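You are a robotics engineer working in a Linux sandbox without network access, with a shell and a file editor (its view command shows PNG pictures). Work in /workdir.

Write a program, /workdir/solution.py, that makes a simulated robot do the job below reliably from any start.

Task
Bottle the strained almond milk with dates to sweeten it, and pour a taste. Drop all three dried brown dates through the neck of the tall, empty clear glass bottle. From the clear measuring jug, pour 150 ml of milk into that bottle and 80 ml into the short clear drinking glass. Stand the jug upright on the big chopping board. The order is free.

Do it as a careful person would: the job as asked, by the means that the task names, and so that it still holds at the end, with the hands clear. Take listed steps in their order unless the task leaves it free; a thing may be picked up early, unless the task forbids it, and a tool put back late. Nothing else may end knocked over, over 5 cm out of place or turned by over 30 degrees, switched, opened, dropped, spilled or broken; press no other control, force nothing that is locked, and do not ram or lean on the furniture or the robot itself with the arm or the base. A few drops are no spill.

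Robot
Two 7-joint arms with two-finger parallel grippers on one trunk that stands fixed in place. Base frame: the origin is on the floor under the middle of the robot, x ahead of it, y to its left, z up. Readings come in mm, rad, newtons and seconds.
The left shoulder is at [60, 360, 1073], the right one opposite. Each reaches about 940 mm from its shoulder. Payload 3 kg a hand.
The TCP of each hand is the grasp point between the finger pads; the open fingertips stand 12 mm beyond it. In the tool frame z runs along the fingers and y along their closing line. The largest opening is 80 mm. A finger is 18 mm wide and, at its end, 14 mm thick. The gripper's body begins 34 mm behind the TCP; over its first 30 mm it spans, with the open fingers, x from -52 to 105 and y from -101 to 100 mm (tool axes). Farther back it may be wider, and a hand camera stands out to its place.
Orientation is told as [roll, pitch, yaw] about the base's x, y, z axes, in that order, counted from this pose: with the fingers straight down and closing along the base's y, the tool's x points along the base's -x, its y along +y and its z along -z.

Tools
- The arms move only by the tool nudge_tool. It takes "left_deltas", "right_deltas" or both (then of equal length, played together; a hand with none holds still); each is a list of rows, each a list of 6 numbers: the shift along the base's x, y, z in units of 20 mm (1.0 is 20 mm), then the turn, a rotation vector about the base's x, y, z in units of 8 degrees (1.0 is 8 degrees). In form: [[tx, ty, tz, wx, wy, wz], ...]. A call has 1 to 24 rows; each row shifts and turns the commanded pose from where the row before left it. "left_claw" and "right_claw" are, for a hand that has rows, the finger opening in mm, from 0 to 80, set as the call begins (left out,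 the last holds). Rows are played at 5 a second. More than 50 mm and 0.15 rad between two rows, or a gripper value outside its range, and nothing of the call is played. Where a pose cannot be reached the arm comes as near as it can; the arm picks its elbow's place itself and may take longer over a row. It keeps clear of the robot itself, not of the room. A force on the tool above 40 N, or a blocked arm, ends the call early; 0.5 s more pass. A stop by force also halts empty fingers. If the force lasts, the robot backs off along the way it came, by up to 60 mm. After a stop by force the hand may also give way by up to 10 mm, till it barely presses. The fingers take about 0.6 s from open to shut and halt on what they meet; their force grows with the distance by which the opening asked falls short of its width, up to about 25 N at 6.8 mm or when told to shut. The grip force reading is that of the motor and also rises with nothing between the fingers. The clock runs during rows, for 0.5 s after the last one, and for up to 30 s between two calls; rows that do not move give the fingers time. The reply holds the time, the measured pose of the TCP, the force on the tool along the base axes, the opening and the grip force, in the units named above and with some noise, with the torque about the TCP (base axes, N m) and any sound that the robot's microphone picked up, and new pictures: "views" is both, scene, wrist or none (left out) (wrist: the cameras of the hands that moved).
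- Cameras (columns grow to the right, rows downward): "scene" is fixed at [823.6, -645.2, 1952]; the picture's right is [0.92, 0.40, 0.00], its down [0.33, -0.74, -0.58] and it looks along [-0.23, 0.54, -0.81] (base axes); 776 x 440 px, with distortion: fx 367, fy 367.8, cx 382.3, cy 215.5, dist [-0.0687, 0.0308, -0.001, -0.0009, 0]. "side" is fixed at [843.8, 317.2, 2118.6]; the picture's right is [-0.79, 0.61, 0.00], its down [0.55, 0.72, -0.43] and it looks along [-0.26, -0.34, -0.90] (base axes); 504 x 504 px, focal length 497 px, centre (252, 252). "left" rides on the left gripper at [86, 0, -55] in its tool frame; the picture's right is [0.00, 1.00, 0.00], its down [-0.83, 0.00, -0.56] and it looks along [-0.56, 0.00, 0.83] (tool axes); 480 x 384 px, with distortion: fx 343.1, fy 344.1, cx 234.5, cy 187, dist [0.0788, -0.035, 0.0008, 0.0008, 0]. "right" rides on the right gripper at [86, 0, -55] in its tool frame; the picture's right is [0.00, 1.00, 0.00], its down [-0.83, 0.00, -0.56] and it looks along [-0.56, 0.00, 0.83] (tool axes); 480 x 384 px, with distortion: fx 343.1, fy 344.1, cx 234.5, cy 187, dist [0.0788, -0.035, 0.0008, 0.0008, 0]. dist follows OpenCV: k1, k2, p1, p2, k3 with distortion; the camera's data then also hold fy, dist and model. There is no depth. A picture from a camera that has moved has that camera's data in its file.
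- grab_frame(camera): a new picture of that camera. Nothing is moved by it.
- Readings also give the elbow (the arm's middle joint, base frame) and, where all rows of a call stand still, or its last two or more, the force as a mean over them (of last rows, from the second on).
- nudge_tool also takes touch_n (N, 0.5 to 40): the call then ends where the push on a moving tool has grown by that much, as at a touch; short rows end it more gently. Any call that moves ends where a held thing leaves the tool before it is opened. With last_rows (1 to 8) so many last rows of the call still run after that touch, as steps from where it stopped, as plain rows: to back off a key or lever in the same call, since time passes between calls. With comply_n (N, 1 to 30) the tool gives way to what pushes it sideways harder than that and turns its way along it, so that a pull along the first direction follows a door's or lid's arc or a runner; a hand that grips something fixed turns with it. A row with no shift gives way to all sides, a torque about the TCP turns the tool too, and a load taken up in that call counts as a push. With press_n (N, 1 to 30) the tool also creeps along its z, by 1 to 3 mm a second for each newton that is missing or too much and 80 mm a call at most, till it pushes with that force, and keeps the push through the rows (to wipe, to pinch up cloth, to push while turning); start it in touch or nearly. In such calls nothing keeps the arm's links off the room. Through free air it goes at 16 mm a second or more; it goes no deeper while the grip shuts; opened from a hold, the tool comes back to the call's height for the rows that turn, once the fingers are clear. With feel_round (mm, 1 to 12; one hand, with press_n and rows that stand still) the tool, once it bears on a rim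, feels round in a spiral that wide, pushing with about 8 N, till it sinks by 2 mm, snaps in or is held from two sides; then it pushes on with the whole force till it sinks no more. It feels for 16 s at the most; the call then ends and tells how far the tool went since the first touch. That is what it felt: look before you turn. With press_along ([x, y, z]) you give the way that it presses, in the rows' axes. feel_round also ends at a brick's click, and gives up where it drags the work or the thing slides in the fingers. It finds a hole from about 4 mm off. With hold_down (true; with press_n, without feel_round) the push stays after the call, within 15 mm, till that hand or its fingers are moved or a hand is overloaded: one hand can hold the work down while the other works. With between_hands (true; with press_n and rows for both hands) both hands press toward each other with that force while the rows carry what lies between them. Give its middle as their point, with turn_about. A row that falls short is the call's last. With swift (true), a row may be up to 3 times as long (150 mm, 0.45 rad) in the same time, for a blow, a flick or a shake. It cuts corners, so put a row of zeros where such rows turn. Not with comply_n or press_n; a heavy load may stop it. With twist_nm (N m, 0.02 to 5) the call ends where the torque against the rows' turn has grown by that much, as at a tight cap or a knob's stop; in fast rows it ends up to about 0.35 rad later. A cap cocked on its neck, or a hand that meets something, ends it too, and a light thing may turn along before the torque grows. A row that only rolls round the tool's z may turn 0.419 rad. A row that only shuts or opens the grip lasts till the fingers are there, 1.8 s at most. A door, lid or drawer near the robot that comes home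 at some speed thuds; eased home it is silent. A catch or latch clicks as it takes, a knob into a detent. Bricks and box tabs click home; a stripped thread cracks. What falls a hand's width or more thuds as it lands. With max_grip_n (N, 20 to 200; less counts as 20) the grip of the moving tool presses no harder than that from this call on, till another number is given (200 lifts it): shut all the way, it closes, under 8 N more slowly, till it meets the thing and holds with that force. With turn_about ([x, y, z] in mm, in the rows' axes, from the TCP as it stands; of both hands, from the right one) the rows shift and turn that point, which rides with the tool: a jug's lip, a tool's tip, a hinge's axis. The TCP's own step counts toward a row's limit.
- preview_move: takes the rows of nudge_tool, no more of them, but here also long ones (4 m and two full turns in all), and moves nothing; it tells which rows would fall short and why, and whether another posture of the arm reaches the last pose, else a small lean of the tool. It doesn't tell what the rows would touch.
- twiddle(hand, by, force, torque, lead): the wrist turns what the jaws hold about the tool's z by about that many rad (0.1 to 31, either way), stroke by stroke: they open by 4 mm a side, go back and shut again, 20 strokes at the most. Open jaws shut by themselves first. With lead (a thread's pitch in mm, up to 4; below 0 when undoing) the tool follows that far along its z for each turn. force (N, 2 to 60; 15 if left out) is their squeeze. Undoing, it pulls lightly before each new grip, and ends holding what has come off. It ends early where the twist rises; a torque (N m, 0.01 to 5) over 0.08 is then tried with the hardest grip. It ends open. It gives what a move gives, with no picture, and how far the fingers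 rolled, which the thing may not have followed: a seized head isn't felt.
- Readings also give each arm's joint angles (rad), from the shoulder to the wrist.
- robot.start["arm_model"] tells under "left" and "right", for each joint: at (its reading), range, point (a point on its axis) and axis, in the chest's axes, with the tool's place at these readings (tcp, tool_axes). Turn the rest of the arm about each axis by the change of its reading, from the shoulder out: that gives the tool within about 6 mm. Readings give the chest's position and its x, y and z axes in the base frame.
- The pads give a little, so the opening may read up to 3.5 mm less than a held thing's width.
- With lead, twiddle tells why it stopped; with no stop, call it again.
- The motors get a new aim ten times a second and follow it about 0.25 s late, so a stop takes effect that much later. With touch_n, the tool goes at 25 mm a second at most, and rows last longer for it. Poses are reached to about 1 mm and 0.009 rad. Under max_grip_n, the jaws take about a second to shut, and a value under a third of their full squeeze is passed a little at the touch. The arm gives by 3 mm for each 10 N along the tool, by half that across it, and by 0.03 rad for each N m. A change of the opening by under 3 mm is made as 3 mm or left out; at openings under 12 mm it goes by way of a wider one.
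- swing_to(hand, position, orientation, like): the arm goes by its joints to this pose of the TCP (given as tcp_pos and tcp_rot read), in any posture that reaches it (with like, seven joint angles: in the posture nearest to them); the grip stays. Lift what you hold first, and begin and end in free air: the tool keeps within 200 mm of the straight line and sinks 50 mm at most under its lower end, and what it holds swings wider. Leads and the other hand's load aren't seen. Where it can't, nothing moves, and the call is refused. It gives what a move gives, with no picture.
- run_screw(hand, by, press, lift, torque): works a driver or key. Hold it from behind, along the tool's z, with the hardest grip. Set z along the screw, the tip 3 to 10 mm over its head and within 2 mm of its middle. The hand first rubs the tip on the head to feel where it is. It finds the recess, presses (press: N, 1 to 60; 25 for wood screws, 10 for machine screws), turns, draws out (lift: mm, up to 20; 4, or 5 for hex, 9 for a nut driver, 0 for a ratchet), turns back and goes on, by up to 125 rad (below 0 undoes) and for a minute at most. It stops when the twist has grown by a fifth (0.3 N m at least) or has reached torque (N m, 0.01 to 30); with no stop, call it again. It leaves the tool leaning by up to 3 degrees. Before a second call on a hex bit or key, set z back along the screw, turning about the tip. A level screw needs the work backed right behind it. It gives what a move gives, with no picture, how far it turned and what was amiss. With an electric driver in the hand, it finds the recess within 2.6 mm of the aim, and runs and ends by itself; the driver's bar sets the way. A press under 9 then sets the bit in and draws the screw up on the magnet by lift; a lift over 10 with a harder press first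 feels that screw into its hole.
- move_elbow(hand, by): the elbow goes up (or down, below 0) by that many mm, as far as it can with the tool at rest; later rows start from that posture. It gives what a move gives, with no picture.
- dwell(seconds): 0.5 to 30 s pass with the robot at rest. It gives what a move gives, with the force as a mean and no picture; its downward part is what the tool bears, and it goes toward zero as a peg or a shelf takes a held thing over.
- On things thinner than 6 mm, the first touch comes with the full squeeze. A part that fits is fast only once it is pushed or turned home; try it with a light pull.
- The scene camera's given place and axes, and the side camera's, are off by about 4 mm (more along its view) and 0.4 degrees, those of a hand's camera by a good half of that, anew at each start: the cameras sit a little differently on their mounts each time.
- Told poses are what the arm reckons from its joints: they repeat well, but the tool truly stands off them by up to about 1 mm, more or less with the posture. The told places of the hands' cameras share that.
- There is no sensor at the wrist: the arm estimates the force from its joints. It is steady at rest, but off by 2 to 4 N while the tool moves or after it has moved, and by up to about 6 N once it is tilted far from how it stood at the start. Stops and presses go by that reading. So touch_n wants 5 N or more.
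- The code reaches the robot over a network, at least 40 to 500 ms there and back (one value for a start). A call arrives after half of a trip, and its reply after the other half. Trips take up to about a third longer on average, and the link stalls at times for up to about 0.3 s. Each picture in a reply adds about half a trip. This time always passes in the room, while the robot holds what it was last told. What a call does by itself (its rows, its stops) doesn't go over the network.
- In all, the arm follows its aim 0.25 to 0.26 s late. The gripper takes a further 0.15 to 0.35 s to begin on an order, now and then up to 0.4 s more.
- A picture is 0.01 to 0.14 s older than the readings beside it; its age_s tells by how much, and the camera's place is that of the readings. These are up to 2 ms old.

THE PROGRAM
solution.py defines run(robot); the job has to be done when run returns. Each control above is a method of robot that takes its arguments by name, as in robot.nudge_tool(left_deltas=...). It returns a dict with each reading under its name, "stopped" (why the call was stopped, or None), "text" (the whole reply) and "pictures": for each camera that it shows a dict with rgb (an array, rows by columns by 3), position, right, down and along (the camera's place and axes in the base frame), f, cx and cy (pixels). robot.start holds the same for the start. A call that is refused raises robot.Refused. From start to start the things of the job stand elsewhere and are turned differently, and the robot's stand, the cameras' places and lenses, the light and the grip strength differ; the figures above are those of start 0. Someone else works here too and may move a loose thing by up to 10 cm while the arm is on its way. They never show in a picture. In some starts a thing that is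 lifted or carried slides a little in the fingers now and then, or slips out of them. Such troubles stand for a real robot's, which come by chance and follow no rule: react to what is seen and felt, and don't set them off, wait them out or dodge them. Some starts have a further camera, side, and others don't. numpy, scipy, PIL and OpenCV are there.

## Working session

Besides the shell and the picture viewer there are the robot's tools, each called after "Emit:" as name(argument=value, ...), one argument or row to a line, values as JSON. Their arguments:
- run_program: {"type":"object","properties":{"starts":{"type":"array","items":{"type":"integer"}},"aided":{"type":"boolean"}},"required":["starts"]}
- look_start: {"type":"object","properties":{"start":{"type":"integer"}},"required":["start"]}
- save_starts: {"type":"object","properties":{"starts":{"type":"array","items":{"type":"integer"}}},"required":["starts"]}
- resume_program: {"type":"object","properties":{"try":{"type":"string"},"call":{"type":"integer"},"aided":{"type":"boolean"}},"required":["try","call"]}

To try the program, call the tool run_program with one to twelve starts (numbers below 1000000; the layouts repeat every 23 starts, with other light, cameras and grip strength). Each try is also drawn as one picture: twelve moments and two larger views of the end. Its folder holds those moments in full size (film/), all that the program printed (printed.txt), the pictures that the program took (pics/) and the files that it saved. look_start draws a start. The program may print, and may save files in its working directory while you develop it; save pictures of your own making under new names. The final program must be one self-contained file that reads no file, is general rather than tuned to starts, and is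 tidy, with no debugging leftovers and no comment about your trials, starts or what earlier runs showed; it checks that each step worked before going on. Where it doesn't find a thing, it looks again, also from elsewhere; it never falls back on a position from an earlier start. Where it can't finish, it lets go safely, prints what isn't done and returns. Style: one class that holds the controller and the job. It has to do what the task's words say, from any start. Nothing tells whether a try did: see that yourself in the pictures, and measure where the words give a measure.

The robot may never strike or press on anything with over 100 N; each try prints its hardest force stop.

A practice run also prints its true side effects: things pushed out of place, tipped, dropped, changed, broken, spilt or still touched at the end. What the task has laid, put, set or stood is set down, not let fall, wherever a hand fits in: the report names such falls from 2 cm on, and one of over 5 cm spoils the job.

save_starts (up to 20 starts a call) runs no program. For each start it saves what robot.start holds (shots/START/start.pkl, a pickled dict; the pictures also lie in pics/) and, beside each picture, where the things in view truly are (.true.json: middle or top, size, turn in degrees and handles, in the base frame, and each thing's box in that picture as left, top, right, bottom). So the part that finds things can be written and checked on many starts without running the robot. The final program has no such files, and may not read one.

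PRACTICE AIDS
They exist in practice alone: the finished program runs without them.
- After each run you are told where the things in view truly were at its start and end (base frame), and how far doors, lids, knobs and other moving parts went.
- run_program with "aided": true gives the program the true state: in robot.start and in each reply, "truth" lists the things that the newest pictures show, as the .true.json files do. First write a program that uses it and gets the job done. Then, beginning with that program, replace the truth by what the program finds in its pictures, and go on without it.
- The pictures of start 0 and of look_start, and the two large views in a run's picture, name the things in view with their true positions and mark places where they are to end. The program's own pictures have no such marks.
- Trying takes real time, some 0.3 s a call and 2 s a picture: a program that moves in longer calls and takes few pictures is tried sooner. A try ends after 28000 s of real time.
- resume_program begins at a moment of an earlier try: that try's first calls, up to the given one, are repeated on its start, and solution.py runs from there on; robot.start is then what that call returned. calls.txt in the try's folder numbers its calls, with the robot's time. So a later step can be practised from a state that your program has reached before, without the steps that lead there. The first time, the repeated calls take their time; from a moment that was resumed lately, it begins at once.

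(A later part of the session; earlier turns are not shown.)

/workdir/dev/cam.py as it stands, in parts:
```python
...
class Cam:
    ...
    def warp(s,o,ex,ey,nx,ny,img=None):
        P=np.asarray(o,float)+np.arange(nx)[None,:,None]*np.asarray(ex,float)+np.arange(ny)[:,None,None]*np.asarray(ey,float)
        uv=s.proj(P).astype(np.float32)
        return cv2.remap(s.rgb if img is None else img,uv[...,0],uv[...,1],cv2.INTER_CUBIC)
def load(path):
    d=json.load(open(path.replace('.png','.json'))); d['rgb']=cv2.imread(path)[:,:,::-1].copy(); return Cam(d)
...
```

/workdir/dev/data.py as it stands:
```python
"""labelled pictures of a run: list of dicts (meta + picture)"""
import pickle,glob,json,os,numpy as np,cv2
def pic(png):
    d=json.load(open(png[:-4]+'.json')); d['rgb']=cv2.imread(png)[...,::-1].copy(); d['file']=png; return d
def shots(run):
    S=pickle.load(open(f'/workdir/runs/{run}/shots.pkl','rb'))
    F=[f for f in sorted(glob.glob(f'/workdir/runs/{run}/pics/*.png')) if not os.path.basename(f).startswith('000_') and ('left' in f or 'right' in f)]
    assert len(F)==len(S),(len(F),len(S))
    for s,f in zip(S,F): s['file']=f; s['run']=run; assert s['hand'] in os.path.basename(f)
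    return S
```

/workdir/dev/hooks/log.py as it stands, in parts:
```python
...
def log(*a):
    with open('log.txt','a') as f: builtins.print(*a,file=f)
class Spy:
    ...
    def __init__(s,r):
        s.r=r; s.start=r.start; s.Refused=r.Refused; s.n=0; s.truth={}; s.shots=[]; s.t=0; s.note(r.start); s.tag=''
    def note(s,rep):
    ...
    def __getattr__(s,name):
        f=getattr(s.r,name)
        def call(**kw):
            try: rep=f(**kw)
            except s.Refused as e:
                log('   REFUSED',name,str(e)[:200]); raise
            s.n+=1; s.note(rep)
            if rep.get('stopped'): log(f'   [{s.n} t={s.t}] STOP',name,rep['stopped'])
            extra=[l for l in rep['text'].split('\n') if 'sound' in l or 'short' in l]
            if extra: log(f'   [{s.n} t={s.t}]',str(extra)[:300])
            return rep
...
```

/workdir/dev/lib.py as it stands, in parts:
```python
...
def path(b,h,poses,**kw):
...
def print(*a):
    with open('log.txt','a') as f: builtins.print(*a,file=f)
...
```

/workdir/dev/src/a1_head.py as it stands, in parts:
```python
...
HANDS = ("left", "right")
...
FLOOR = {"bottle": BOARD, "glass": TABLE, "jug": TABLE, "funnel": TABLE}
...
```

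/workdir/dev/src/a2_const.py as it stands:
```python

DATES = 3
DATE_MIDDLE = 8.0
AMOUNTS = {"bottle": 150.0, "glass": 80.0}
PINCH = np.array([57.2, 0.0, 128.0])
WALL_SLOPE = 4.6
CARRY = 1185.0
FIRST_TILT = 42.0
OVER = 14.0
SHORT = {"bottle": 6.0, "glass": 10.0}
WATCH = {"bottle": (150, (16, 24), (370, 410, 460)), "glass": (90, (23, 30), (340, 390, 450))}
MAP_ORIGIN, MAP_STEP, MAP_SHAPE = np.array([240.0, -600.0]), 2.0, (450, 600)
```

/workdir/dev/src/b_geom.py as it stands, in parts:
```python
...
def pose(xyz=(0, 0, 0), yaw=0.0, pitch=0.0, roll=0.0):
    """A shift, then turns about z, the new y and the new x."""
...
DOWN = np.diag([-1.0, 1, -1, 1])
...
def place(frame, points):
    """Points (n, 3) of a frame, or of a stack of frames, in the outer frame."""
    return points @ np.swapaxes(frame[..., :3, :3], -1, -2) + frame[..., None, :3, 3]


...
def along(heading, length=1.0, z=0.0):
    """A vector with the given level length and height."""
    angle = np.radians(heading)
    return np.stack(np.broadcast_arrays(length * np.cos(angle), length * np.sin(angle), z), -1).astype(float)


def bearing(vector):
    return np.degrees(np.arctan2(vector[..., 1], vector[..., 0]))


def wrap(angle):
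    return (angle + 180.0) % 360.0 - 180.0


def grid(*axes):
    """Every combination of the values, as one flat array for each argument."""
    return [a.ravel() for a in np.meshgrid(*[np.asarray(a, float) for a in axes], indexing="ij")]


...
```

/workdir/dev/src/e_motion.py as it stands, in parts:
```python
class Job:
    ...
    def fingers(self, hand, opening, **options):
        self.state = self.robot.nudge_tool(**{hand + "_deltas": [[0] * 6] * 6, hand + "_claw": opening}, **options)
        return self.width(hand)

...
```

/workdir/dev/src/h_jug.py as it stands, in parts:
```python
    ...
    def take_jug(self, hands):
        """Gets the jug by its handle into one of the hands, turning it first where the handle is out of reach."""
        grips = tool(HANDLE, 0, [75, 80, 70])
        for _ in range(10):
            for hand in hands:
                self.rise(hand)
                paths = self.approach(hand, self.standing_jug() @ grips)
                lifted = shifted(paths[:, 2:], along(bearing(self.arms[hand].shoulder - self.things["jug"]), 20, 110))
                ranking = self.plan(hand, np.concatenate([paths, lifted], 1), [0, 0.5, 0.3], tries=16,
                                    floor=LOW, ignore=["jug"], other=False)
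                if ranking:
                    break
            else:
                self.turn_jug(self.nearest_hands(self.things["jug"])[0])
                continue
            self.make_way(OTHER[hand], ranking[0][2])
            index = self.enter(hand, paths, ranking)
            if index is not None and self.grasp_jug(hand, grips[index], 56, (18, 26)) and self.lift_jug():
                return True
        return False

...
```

```bash
cd /workdir; python3 - <<'E'
p='dev/hooks/log.py'; s=open(p).read()
s=s.replace("        def call(**kw):\n","        def call(**kw):\n            if s.n>520 or _time.time()-s.t0>4500: raise SystemError('call budget')\n")
s=s.replace("s.r=r; s.start","s.t0=_time.time(); s.r=r; s.start")
open(p,'w').write(s)
E
awk 'NR>1{k=$3$4$5$6; if(k!=p){print NR,$0; p=k}}' runs/018_start44/log.txt | awk 'NR<=12 || NR%4==0' | head -24 | cut -c1-60
cd dev; python3 - <<'E'
from cam import *
import glob,os
F=sorted(glob.glob('/workdir/runs/018_start44/pics/*_right.png'),key=lambda f:int(os.path.basename(f).split('_')[0]))[1:]
print(len(F),F[0])
idx=list(range(0,24))+list(range(24,60,3))+list(range(60,420,30))
ims=[]
for i in idx:
    c=load(F[i]); b=np.array([589,28,1156.]); ex=np.cross(b-c.p,[0,0,1]); ex/=np.linalg.norm(ex); ex*=np.sign(ex[0])
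    im=c.warp(b-ex*35+[0,0,60],ex*1.0,[0,0,-1.0],190,110)[...,::-1].copy(); cv2.putText(im,'%.1f'%(0.2+i*0.265),(2,10),0,0.4,(0,255,0),1); ims.append(im)
cv2.imwrite('v.png',np.vstack([np.hstack(ims[i:i+8]) for i in range(0,48,8)]))
import shutil
for k,f in enumerate(F):
    if k>600 and k%200: os.remove(f); os.remove(f[:-4]+'.json')
E
```

```text
2 63.5 147.3 [681.0, 82.0, 1216.0] 64
79 63.5 147.3 [681.0, 82.0, 1216.0] 63
246 63.5 147.3 [680.0, 82.0, 1216.0] 63
247 63.5 147.3 [681.0, 82.0, 1216.0] 63
248 63.5 147.3 [680.0, 82.0, 1216.0] 63
827 63.5 147.3 [680.0, 82.0, 1216.0] 62
978 63.5 147.3 [680.0, 82.0, 1215.0] 62
979 63.5 147.3 [680.0, 82.0, 1216.0] 62
981 63.5 147.3 [680.0, 82.0, 1215.0] 62
983 63.5 147.3 [680.0, 82.0, 1216.0] 62
984 63.5 147.3 [680.0, 82.0, 1215.0] 62
992 63.5 147.3 [679.0, 82.0, 1215.0] 62
1250 63.5 147.3 [678.0, 80.0, 1215.0] 61
1364 63.5 147.3 [678.0, 80.0, 1214.0] 60
1584 63.5 147.3 [677.0, 79.0, 1214.0] 60
1589 63.5 147.3 [677.0, 79.0, 1214.0] 60
1835 63.5 147.3 [676.0, 79.0, 1214.0] 59
2393 63.5 147.3 [675.0, 79.0, 1213.0] 59
3143 63.5 147.3 [674.0, 79.0, 1213.0] 58
3763 63.5 147.3 [674.0, 79.0, 1213.0] 58
3783 63.5 147.3 [674.0, 79.0, 1213.0] 58
3789 63.5 147.3 [674.0, 79.0, 1213.0] 58
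3799 63.5 147.3 [674.0, 79.0, 1213.0] 58
3871 63.5 147.3 [674.0, 78.0, 1212.0] 58
11667 /workdir/runs/018_start44/pics/109_right.png
```

View /workdir/dev/v.png

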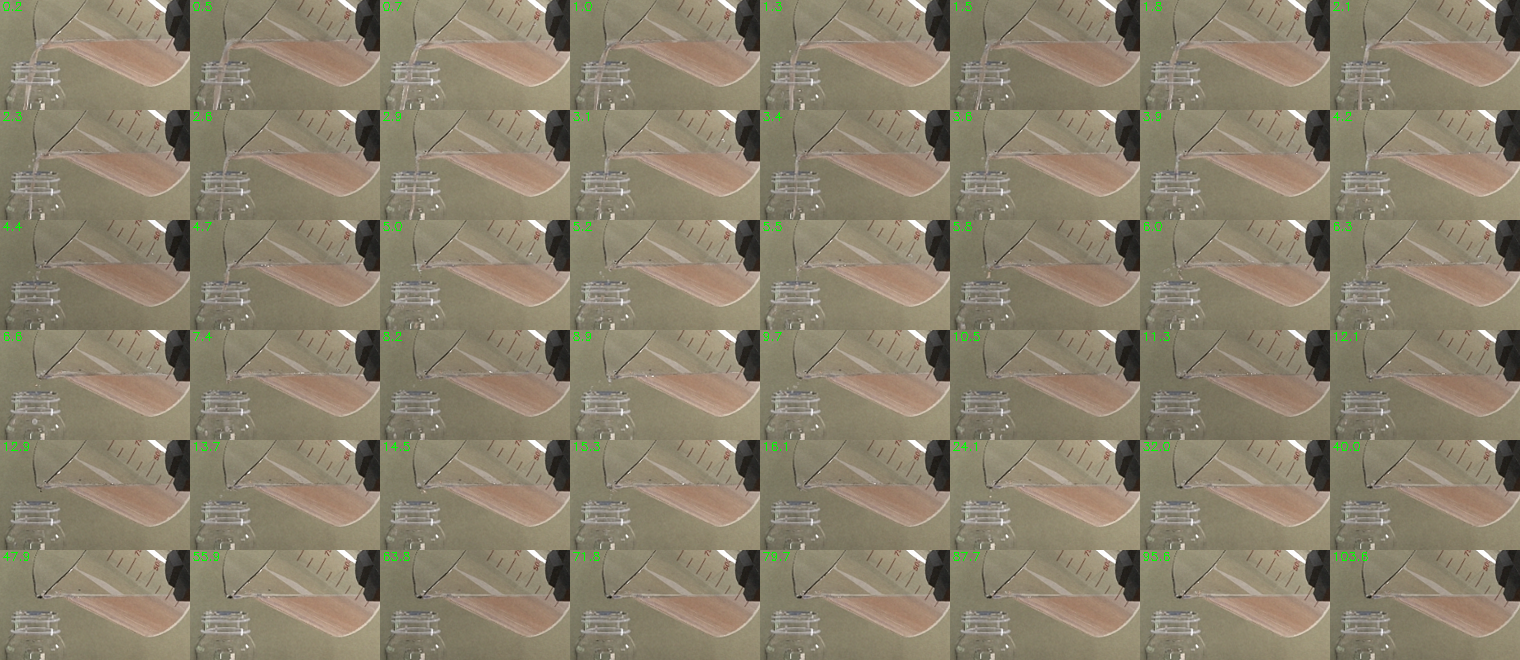

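```bash
cd /workdir/dev; python3 - <<'E'
from cam import *
import glob,os
F=sorted(glob.glob('/workdir/runs/018_start44/pics/*_right.png'),key=lambda f:int(os.path.basename(f).split('_')[0]))[1:]
idx=[0,10,20,30,45,70,120,200,400,600,602,610,630,len(F)-1,len(F)-1]
ims=[]
for i in idx:
    im=cv2.imread(F[i])[10:130,0:330].copy(); cv2.putText(im,os.path.basename(F[i])[:-10],(2,10),0,0.4,(0,255,0),1); ims.append(im)
cv2.imwrite('v.png',np.vstack([np.hstack(ims[i:i+5]) for i in range(0,15,5)]))
E
```

```text
(no output)
```

View /workdir/dev/v.png

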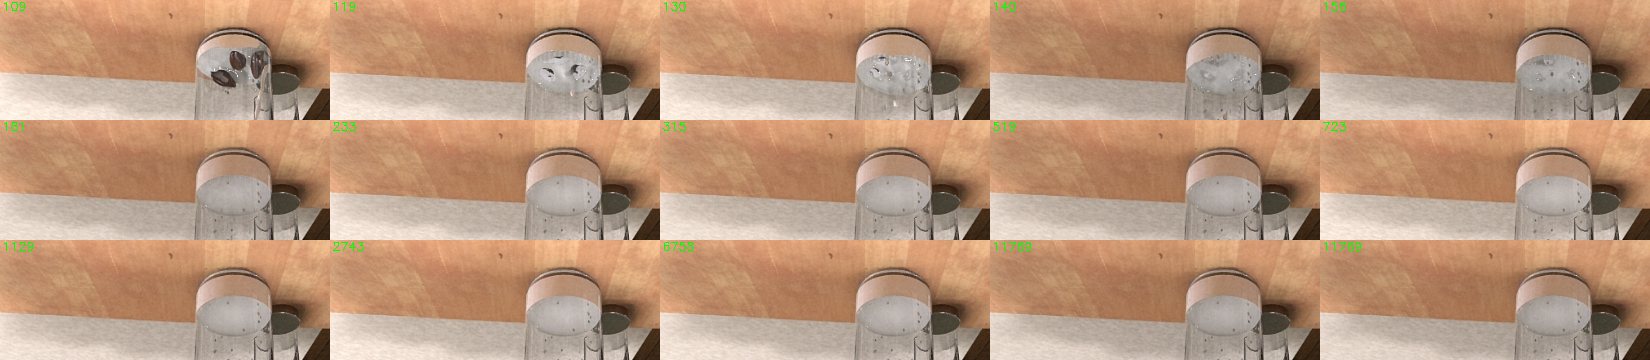

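```bash
cd /workdir; ls runs/018_start44/film; python3 - <<'E'
import cv2,numpy as np
a=cv2.imread('runs/018_start44/film.png'); b=cv2.imread('runs/017_start44/film.png')
cv2.imwrite('dev/v.png',np.hstack([a[600:,:640],b[600:,:640]]))
E
```

```text
00_0s.png
01_79s.png
02_167s.png
03_312s.png
04_579s.png
05_789s.png
06_1191s.png
07_1621s.png
08_2095s.png
09_2445s.png
10_2851s.png
11_3231s.png
```

View /workdir/dev/v.png

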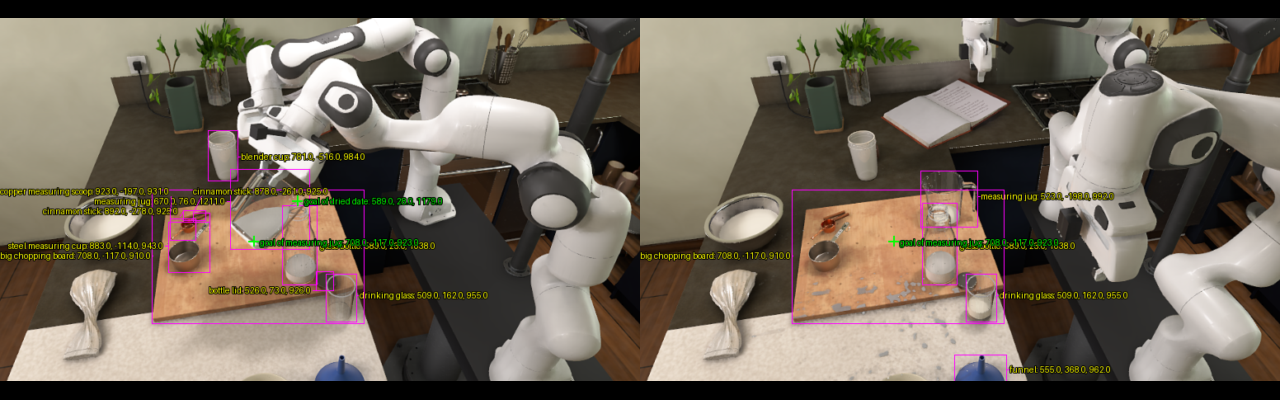

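```bash
cd /workdir/dev; cat t2.py | head -30; python3 - <<'E'
import cv2,numpy as np
ims=[cv2.imread(f'/workdir/shots/{n}/pics/000_{h}.png')[250:384] for n,h in ((0,'left'),(3,'right'),(7,'left'))]
im=np.vstack(ims); im=(255*(im/255.)**0.6).astype(np.uint8)
im=np.hstack([im[:,:150],im[:,330:]])
cv2.imwrite('v.png',cv2.resize(im,None,fx=3,fy=3,interpolation=cv2.INTER_CUBIC)[:804])
E
```

```text
from lib import rot_of,Rot,CAMR
from cam import *
np.set_printoptions(precision=2,suppress=True,linewidth=150)
ims=[]
for s in range(0,16):
    d=pickle.load(open(f'../shots/{s}/start.pkl','rb'))
    o=''
    for h in ('left','right'):
        c=Cam(d['pictures'][h]); p=np.array(d[h+'_tcp_pos']); R=rot_of(d[h+'_tcp_rot'])
        o+=f"{R.T@(c.p-p)} {np.degrees(Rot.from_matrix(R.T@c.R.T@CAMR.T).as_rotvec())} {c.c} "
        if h=='left':
            sc=8
            a=[c.warp(p+R@[8.75,y0,18],R[:,1]/sc,-R[:,2]/sc,26*sc,32*sc) for y0 in(-58,32)]
            a=[grid((255*(x/255.)**0.6).astype(np.uint8),sc,y0,18,1,-1,5) for x,y0 in zip(a,(-58,32))]
            ims.append(np.hstack(a))
    print(s,o)
cv2.imwrite('v.png',np.vstack([np.hstack(ims[i:i+4]) for i in range(0,12,4)])[:,:,::-1])
```

View /workdir/dev/v.png

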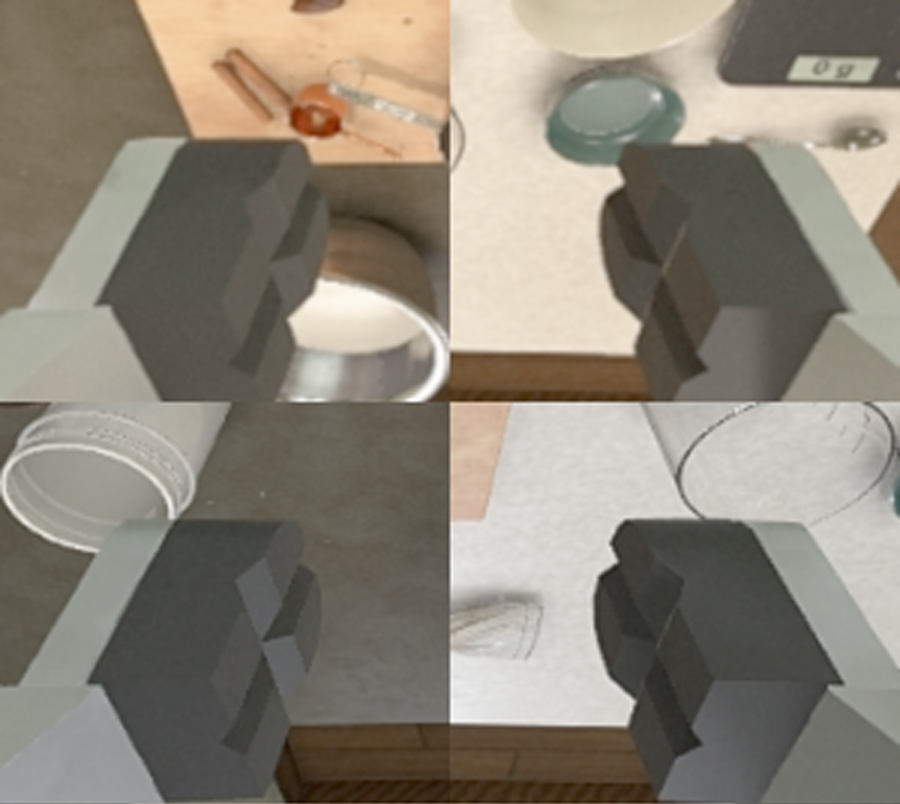

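```bash
cd /workdir/dev; cat > src/c_vision.py <<'E'


# ---------------------------------------------------------------------------------- pictures

def view_of(picture, mount=(0, 0, 0)):
    """A picture with its camera, which sits off its told place by mount (in its own axes).

    Its edges tell, for each pixel, the doubled direction of the gradient and how clear that is.
    """
    axes = np.array([picture["right"], picture["down"], picture["along"]], float)
    image = np.asarray(picture["rgb"], np.float32)[..., :3]
    smooth = cv2.GaussianBlur(np.sqrt(image + 25), (0, 0), 0.7)
    across, down = (cv2.Sobel(smooth, -1, *order) for order in ((1, 0), (0, 1)))
    tensor = np.dstack([(across ** 2 - down ** 2).sum(2), 2 * (across * down).sum(2), (across ** 2 + down ** 2).sum(2)])
    tensor = cv2.GaussianBlur(tensor, (0, 0), 0.9)
    edges = tensor[..., :2] / (tensor[..., 2:] + 4 * np.percentile(tensor[..., 2], 35) + 0.15)
    return SimpleNamespace(image=image, edges={0: edges}, axes=axes, eye=picture["position"] + np.dot(mount, axes),
                           focal=(picture["f"], picture.get("fy", picture["f"])),
                           centre=(picture["cx"], picture["cy"]), dist=picture.get("dist", [0] * 5))


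def project(view, points):
    """The pixels (column, row) of points; what is behind the camera lands outside the picture."""
    x, y, z = np.moveaxis(((points - view.eye) @ view.axes.T).astype(np.float32), -1, 0)
    z = np.maximum(z, 1e-3)
    x, y = np.clip(x / z, -9, 9), np.clip(y / z, -9, 9)
    k1, k2, p1, p2, k3 = map(float, view.dist)
    square = np.minimum(x * x + y * y, 1.6)
    gain = 1 + square * (k1 + square * (k2 + square * k3)) + 2 * (p1 * y + p2 * x)
    return ((x * gain + p2 * square) * float(view.focal[0]) + float(view.centre[0]),
            (y * gain + p1 * square) * float(view.focal[1]) + float(view.centre[1]))


def sample(view, points, image=None):
    """What a picture shows at a table (rows, columns, 3) of points; zero outside it."""
    return cv2.remap(view.image if image is None else image, *project(view, points), cv2.INTER_LINEAR)


def edge_match(view, points, tangents, blur=0):
    """For a table of points, how well the picture's edges run along the tangents, from -1 to 1."""
    if blur not in view.edges:
        view.edges[blur] = cv2.GaussianBlur(view.edges[0], (0, 0), blur)
    (column, row), (column2, row2) = project(view, points), project(view, points + tangents)
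    dx, dy = column2 - column, row2 - row
    edges = cv2.remap(view.edges[blur], column, row, cv2.INTER_LINEAR)
    return (edges[..., 0] * (dy * dy - dx * dx) - 2 * edges[..., 1] * dx * dy) / (dx * dx + dy * dy + 1e-6)


def climb(score, start, steps, rounds=5):
    """The values near start with the highest score, by ever finer grids; and that score."""
    best, steps = np.array(start, float), np.array(steps, float)
    offsets = np.transpose(grid(*[[0, -1, 1, -2, 2]] * len(best)))
    for _ in range(rounds):
        trials = best + offsets * steps
        scores = score(trials)
        best, steps = trials[scores.argmax()], steps / 2
    return best, scores.max()


def mount_of(view, hand_pose, width):
    """Where a hand's camera truly sits, from the lines at which the dark pads meet the light fingers."""
    share = np.linspace(0.1, 0.9, 12)[:, None]
    line = np.vstack([PAD[1] + share * (end - PAD[1]) for end in (PAD[0], PAD[2])]) + (0, width / 2, 0)
    light = cv2.GaussianBlur(np.log(view.image.mean(2) + 15), (0, 0), 1.0)

    def contrast(mounts, reach):
        total = 0
        for side in (1, -1):
            for step in (1, -1):
                points = place(hand_pose, (line + (0, step * reach, 0)) * (1, side, 1))
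                total = total + step * sample(view, points - (mounts @ view.axes)[:, None], light)
        return np.minimum(total, 1.6).mean(1) if reach > 0.5 else total.mean(1)

    trials = np.transpose(grid(*[np.arange(-7, 7.1, 1.0)] * 2, np.arange(-10, 10.1, 2.0)))
    return climb(lambda mounts: contrast(mounts, 0.35), trials[contrast(trials, 0.9).argmax()], (0.5, 0.5, 1))
E
cat >> src/a2_const.py <<'E'
PAD = np.array([(8.75, 8.5, 9.0), (8.75, 8.5, -5.7), (-5.0, 8.5, -5.7)])
E
cat > env.py <<'E'
import glob,os,sys,json,pickle,time
exec(''.join(open(f).read() for f in sorted(glob.glob('/workdir/dev/src/*.py'))))
from data import pic,shots
np.set_printoptions(precision=2,suppress=True,linewidth=200)
def start(n): return pickle.load(open(f'/workdir/shots/{n}/start.pkl','rb'))
def tcp_of(st,h):
    r,p,y=np.degrees(st[h+'_tcp_rot']); return pose(st[h+'_tcp_pos'],y,p,r)@DOWN
def t_jug(tr):
    t=tr['measuring jug'][0]; c=np.array(t['centre'])-along(t['yaw'],17); return np.r_[c[:2],c[2]-72,wrap(t['yaw']+180)]
E
cat > t7.py <<'E'
from env import *
M=[]
for n in range(40):
    st=start(n)
    for h in HANDS:
        v=view_of(st['pictures'][h]); m,s=mount_of(v,tcp_of(st,h),st[h+'_width']); M.append(np.r_[m,s])
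M=np.array(M); print(M.mean(0),M.std(0),M.min(0),M.max(0))
for r in ['017_start23','017_start26','017_start33','017_start51']:
    S=shots(r)
    for h in HANDS:
        m=np.array([np.r_[mount_of(view_of(pic(s['file'])),s['tcp'][h],s['width'])] for s in S if s['hand']==h and s['width']>78])
        print(r,h,len(m),np.median(m,0),m.std(0),m[:,3].min())
E
time python3 t7.py
```

```text
[0.47 1.47 0.55 1.26] [1.64 1.51 3.17 0.11] [-3.19 -2.69 -6.94  0.87] [6.22 5.28 7.19 1.46]
017_start23 left 13 [0.72 0.44 6.94 1.31] [0.19 0.24 0.22 0.04] 1.1921710968017578
017_start23 right 19 [-0.09  2.03  1.62  1.14] [0.7  0.35 0.61 0.16] 1.051365852355957
017_start26 left 13 [ 0.78  0.41 -2.69  1.41] [0.29 0.14 0.13 0.07] 1.1996554136276245
017_start26 right 19 [ 1.78  2.03 -4.94  1.26] [0.48 0.49 0.34 0.17] 1.1135121583938599
017_start33 left 13 [0.81 2.84 2.88 1.37] [0.17 0.2  0.19 0.06] 1.1647981405258179
017_start33 right 19 [2.38 3.94 1.62 0.94] [1.12 0.38 0.66 0.14] 0.8894273638725281
017_start51 left 22 [ 0.69  0.75 -3.03  1.38] [0.28 0.19 0.25 0.07] 1.1798890829086304
017_start51 right 14 [0.53 3.91 5.5  1.52] [0.68 0.76 1.   0.11] 1.1741701364517212
real	0m8.151s
user	0m7.648s
sys	0m0.331s
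```

```bash
cd /workdir/dev; sed -i 's/^PAD = .*/PAD = np.array([(10.2, 8.5, 9.3), (10.2, 8.5, -5.3), (-3.5, 8.5, -5.3)])/' src/a2_const.py
cat >> env.py <<'E'
RUNS=[os.path.basename(r) for r in sorted(glob.glob('/workdir/runs/01[57]_*'))]
def labelled(r):
    f=f'/tmp/lab_{r}.pkl'
    if os.path.exists(f): return pickle.load(open(f,'rb'))
    S=shots(r)
    for h in HANDS:
        m=np.median([mount_of(view_of(pic(s['file'])),s['tcp'][h],s['width'])[0] for s in S if s['hand']==h and s['width']>78][:8],0)
        for s in S:
            if s['hand']==h: s['mount']=m
    pickle.dump(S,open(f,'wb')); return S
def V(s): return view_of(pic(s['file']),s['mount'])
def t_pos(s,name):
    tr=s['truth']
    if name=='jug': return t_jug(tr)[:3]
    return np.r_[tr[{'bottle':'glass bottle','glass':'drinking glass','funnel':'funnel'}[name]][0]['centre'][:2],FLOOR[name]]
def inview(v,p,m=10):
    c,r=project(v,np.array(p,float)); return np.all((c>m)&(c<480-m)&(r>m)&(r<330))
E
cat > t8.py <<'E'
from env import *
G={'bottle':(50,245),'glass':(42,118),'jug':(66,152),'funnel':(72,132)}
acc={n:[0,0,0,0] for n in G}
for r in RUNS[::2]:
    for s in labelled(r):
        if s['holder'] or s['truth']['measuring jug'][0]['tilt']>3: continue
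        v=V(s)
        for n,(R,Z) in G.items():
            if n=='funnel' and 'funnel' not in s['truth']: continue
            p=t_pos(s,n)
            if not inview(v,[p,p+(0,0,Z)]) or np.linalg.norm(p+(0,0,Z/2)-v.eye)>520 or acc[n][1]>70: continue
            zz,rr=grid(np.arange(-6,Z),np.arange(R)); a=np.arange(0,360,10.)
            P=p+along(a,rr[:,None],zz[:,None]); T=np.broadcast_to(along(a+90),P.shape)
            acc[n][0]+=edge_match(v,P,T).mean(1).reshape(-1,R); acc[n][1]+=1
            e=v.eye-p; d=np.hypot(*e[:2]); 
            if d>R*2.2:
                a=bearing(e)+np.degrees(np.arccos(rr/d))[:,None]*[1,-1]
                P=p+along(a,rr[:,None],zz[:,None]); acc[n][2]+=edge_match(v,P,np.broadcast_to([0,0,1.],P.shape)).mean(1).reshape(-1,R); acc[n][3]+=1
ims=[]
for n,(A,k,B,m) in acc.items():
    A=A/k; B=B/max(m,1); print(n,k,m)
    pk=np.argwhere((A==ndimage.maximum_filter(A,5))&(A>0.17)); print(' rings',[(int(r),int(z-6),round(float(A[z,r]),2)) for z,r in pk])
    if m: print(' sil',[(int(z-6),int(B[z].argmax()),round(float(B[z].max()),2)) for z in range(6,len(B),10)])
    im=np.hstack([A,B if m else A*0]); ims.append(np.pad(im,((0,251-len(im)),(0,4)))[::-1])
cv2.imwrite('v.png',cv2.resize(cv2.applyColorMap(np.clip(np.hstack(ims)*400,0,255).astype(np.uint8),cv2.COLORMAP_INFERNO),None,fx=2.5,fy=2.5))
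E
time python3 t8.py
```

```text
bottle 71 71
 rings [(38, 2, 0.77), (41, 98, 0.18), (45, 108, 0.2), (43, 121, 0.2), (40, 128, 0.17), (43, 135, 0.2), (39, 140, 0.18), (21, 193, 0.2), (26, 199, 0.35), (31, 205, 0.29), (0, 206, 0.2), (9, 210, 0.35), (24, 218, 0.54), (5, 221, 0.38), (10, 224, 0.44), (15, 224, 0.45), (29, 224, 0.24), (24, 230, 0.59), (12, 234, 0.33), (5, 239, 0.18)]
 sil [(0, 43, 0.76), (10, 44, 0.77), (20, 45, 0.74), (30, 44, 0.7), (40, 44, 0.62), (50, 43, 0.71), (60, 43, 0.73), (70, 40, 0.73), (80, 41, 0.68), (90, 42, 0.73), (100, 43, 0.76), (110, 43, 0.75), (120, 43, 0.73), (130, 43, 0.8), (140, 41, 0.72), (150, 39, 0.62), (160, 36, 0.58), (170, 28, 0.76), (180, 27, 0.79), (190, 30, 0.74), (200, 31, 0.75), (210, 29, 0.5), (220, 23, 0.6), (230, 24, 0.8), (240, 23, 0.15)]
glass 28 26
 rings [(31, 1, 0.44), (34, 109, 0.61)]
 sil [(0, 31, 0.57), (10, 31, 0.58), (20, 32, 0.59), (30, 33, 0.61), (40, 32, 0.68), (50, 34, 0.7), (60, 34, 0.66), (70, 35, 0.66), (80, 34, 0.6), (90, 35, 0.6), (100, 36, 0.62), (110, 36, 0.68)]
jug 39 39
 rings [(52, 4, 0.33), (60, 26, 0.26), (52, 38, 0.4), (29, 110, 0.17), (59, 144, 0.8)]
 sil [(0, 51, 0.66), (10, 51, 0.62), (20, 51, 0.61), (30, 51, 0.6), (40, 52, 0.63), (50, 53, 0.64), (60, 54, 0.66), (70, 55, 0.66), (80, 56, 0.72), (90, 56, 0.72), (100, 57, 0.78), (110, 58, 0.74), (120, 59, 0.71), (130, 59, 0.78), (140, 59, 0.89), (150, 58, 0.76)]
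funnel 10 2
 rings [(64, 7, 0.4), (47, 20, 0.21), (17, 104, 0.22)]
 sil [(0, 65, 0.48), (10, 66, 0.47), (20, 66, 0.46), (30, 66, 0.45), (40, 66, 0.42), (50, 64, 0.4), (60, 62, 0.42), (70, 0, 0.42), (80, 15, 0.37), (90, 0, 0.33), (100, 14, 0.24), (110, 15, 0.3), (120, 15, 0.51), (130, 17, 0.26)]
real	0m23.825s
user	0m21.246s
sys	0m1.044s
```

View /workdir/dev/v.png

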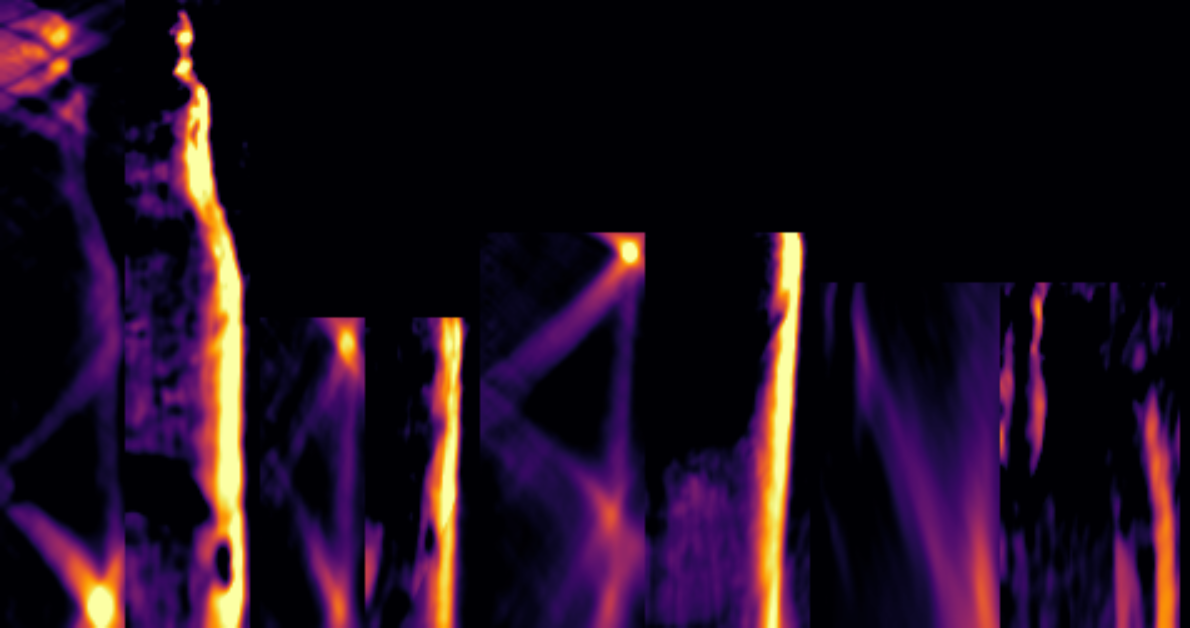

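```bash
cd /workdir/dev; cat > t9.py <<'E'
from env import *
acc={}
def add(k,v,J,P,e1,e2):
    T=[np.cos(a)*np.array(e1)+np.sin(a)*np.array(e2) for a in np.radians(np.arange(0,180,22.5))]
    W=P@J[:3,:3].T+J[:3,3]
    a=acc.setdefault(k,[0,0]); a[0]+=np.array([edge_match(v,W,J[:3,:3]@t) for t in T]); a[1]+=1
hov=[]
for r in RUNS:
    for s in labelled(r):
        if s['holder'] or s['truth']['measuring jug'][0]['tilt']>3: continue
        j=t_jug(s['truth']); J=pose(j[:3],j[3]); 
        if not any(k in s['tag'] for k in('survey','grasp_jug','let_go')): continue
        v=V(s)
        if not inview(v,[j[:3],j[:3]+(0,0,140)]): continue
        if 'grasp_jug/take' in s['tag']: hov.append(s['file'])
        e=place(np.linalg.inv(J),v.eye[None])[0]
        X,Y=np.meshgrid(np.arange(-115,85.),np.arange(-65,66.))
        add('z144',v,J,np.stack([X,Y,X*0+144],-1),(1,0,0),(0,1,0)); add('z133',v,J,np.stack([X,Y,X*0+133],-1),(1,0,0),(0,1,0))
        if abs(e[1])>150:
            X,Z=np.meshgrid(np.arange(-115,85.),np.arange(155,24,-1.))
            add('y0',v,J,np.stack([X,X*0,Z],-1),(1,0,0),(0,0,1))
from cam import grid as gr
ims=[]
for k,(A,n) in acc.items():
    print(k,n); im=cv2.resize(cv2.applyColorMap(np.clip(A.max(0)/n*400,0,255).astype(np.uint8),cv2.COLORMAP_BONE),None,fx=3,fy=3)
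    ims.append(gr(im,3,-115,155 if k=='y0' else -65,1,-1 if k=='y0' else 1))
H=np.hstack([cv2.resize(cv2.imread(f),(450,360)) for f in hov[::5][:4]])
cv2.imwrite('v.png',np.vstack([np.hstack(ims),H]))
E
time python3 t9.py
```

```text
z144 85
z133 85
y0 22Traceback (most recent call last):
  File "/workdir/dev/t9.py", line 27, in <module>
    H=np.hstack([cv2.resize(cv2.imread(f),(450,360)) for f in hov[::5][:4]])
    return _nx.concatenate(arrs, 1, dtype=dtype, casting=casting)
           ~~~~~~~~~~~~~~~^^^^^^^^^^^^^^^^^^^^^^^^^^^^^^^^^^^^^^^
ValueError: need at least one array to concatenate

real	0m25.418s
user	0m19.143s
sys	0m0.710s
```

View /workdir/dev/v.png

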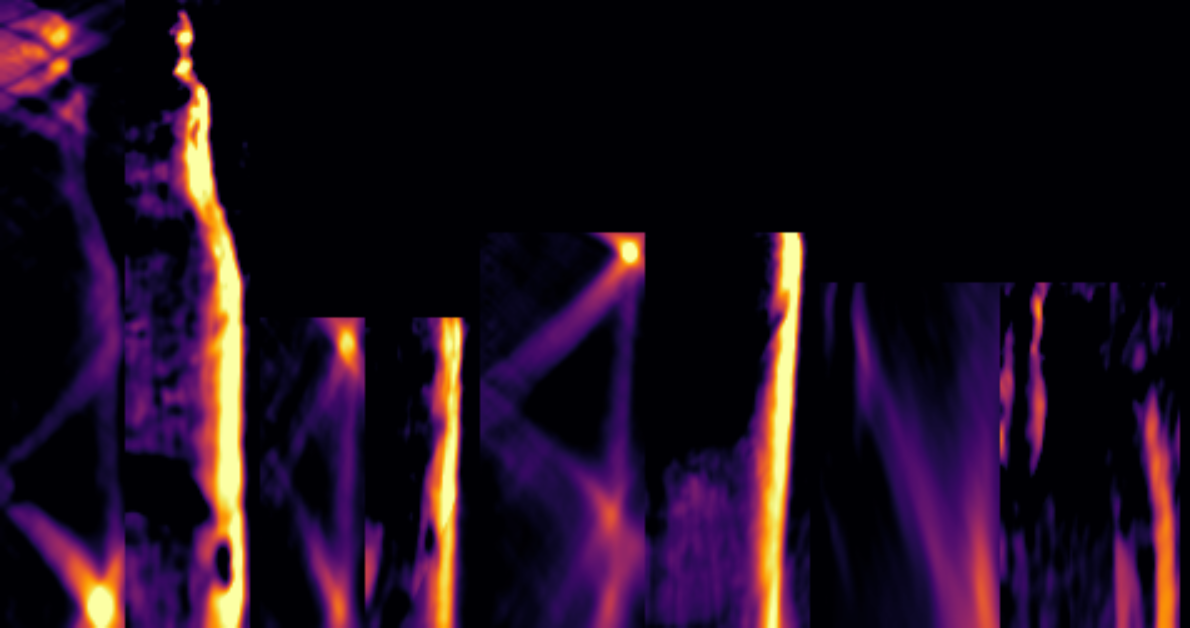

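```bash
cd /workdir/dev; sed -i "s#if 'grasp_jug/take' in s\['tag'\]#if s['tag'].startswith('grasp_jug')#" t9.py; python3 t9.py
```

```text
z144 85
z133 85
y0 22
```

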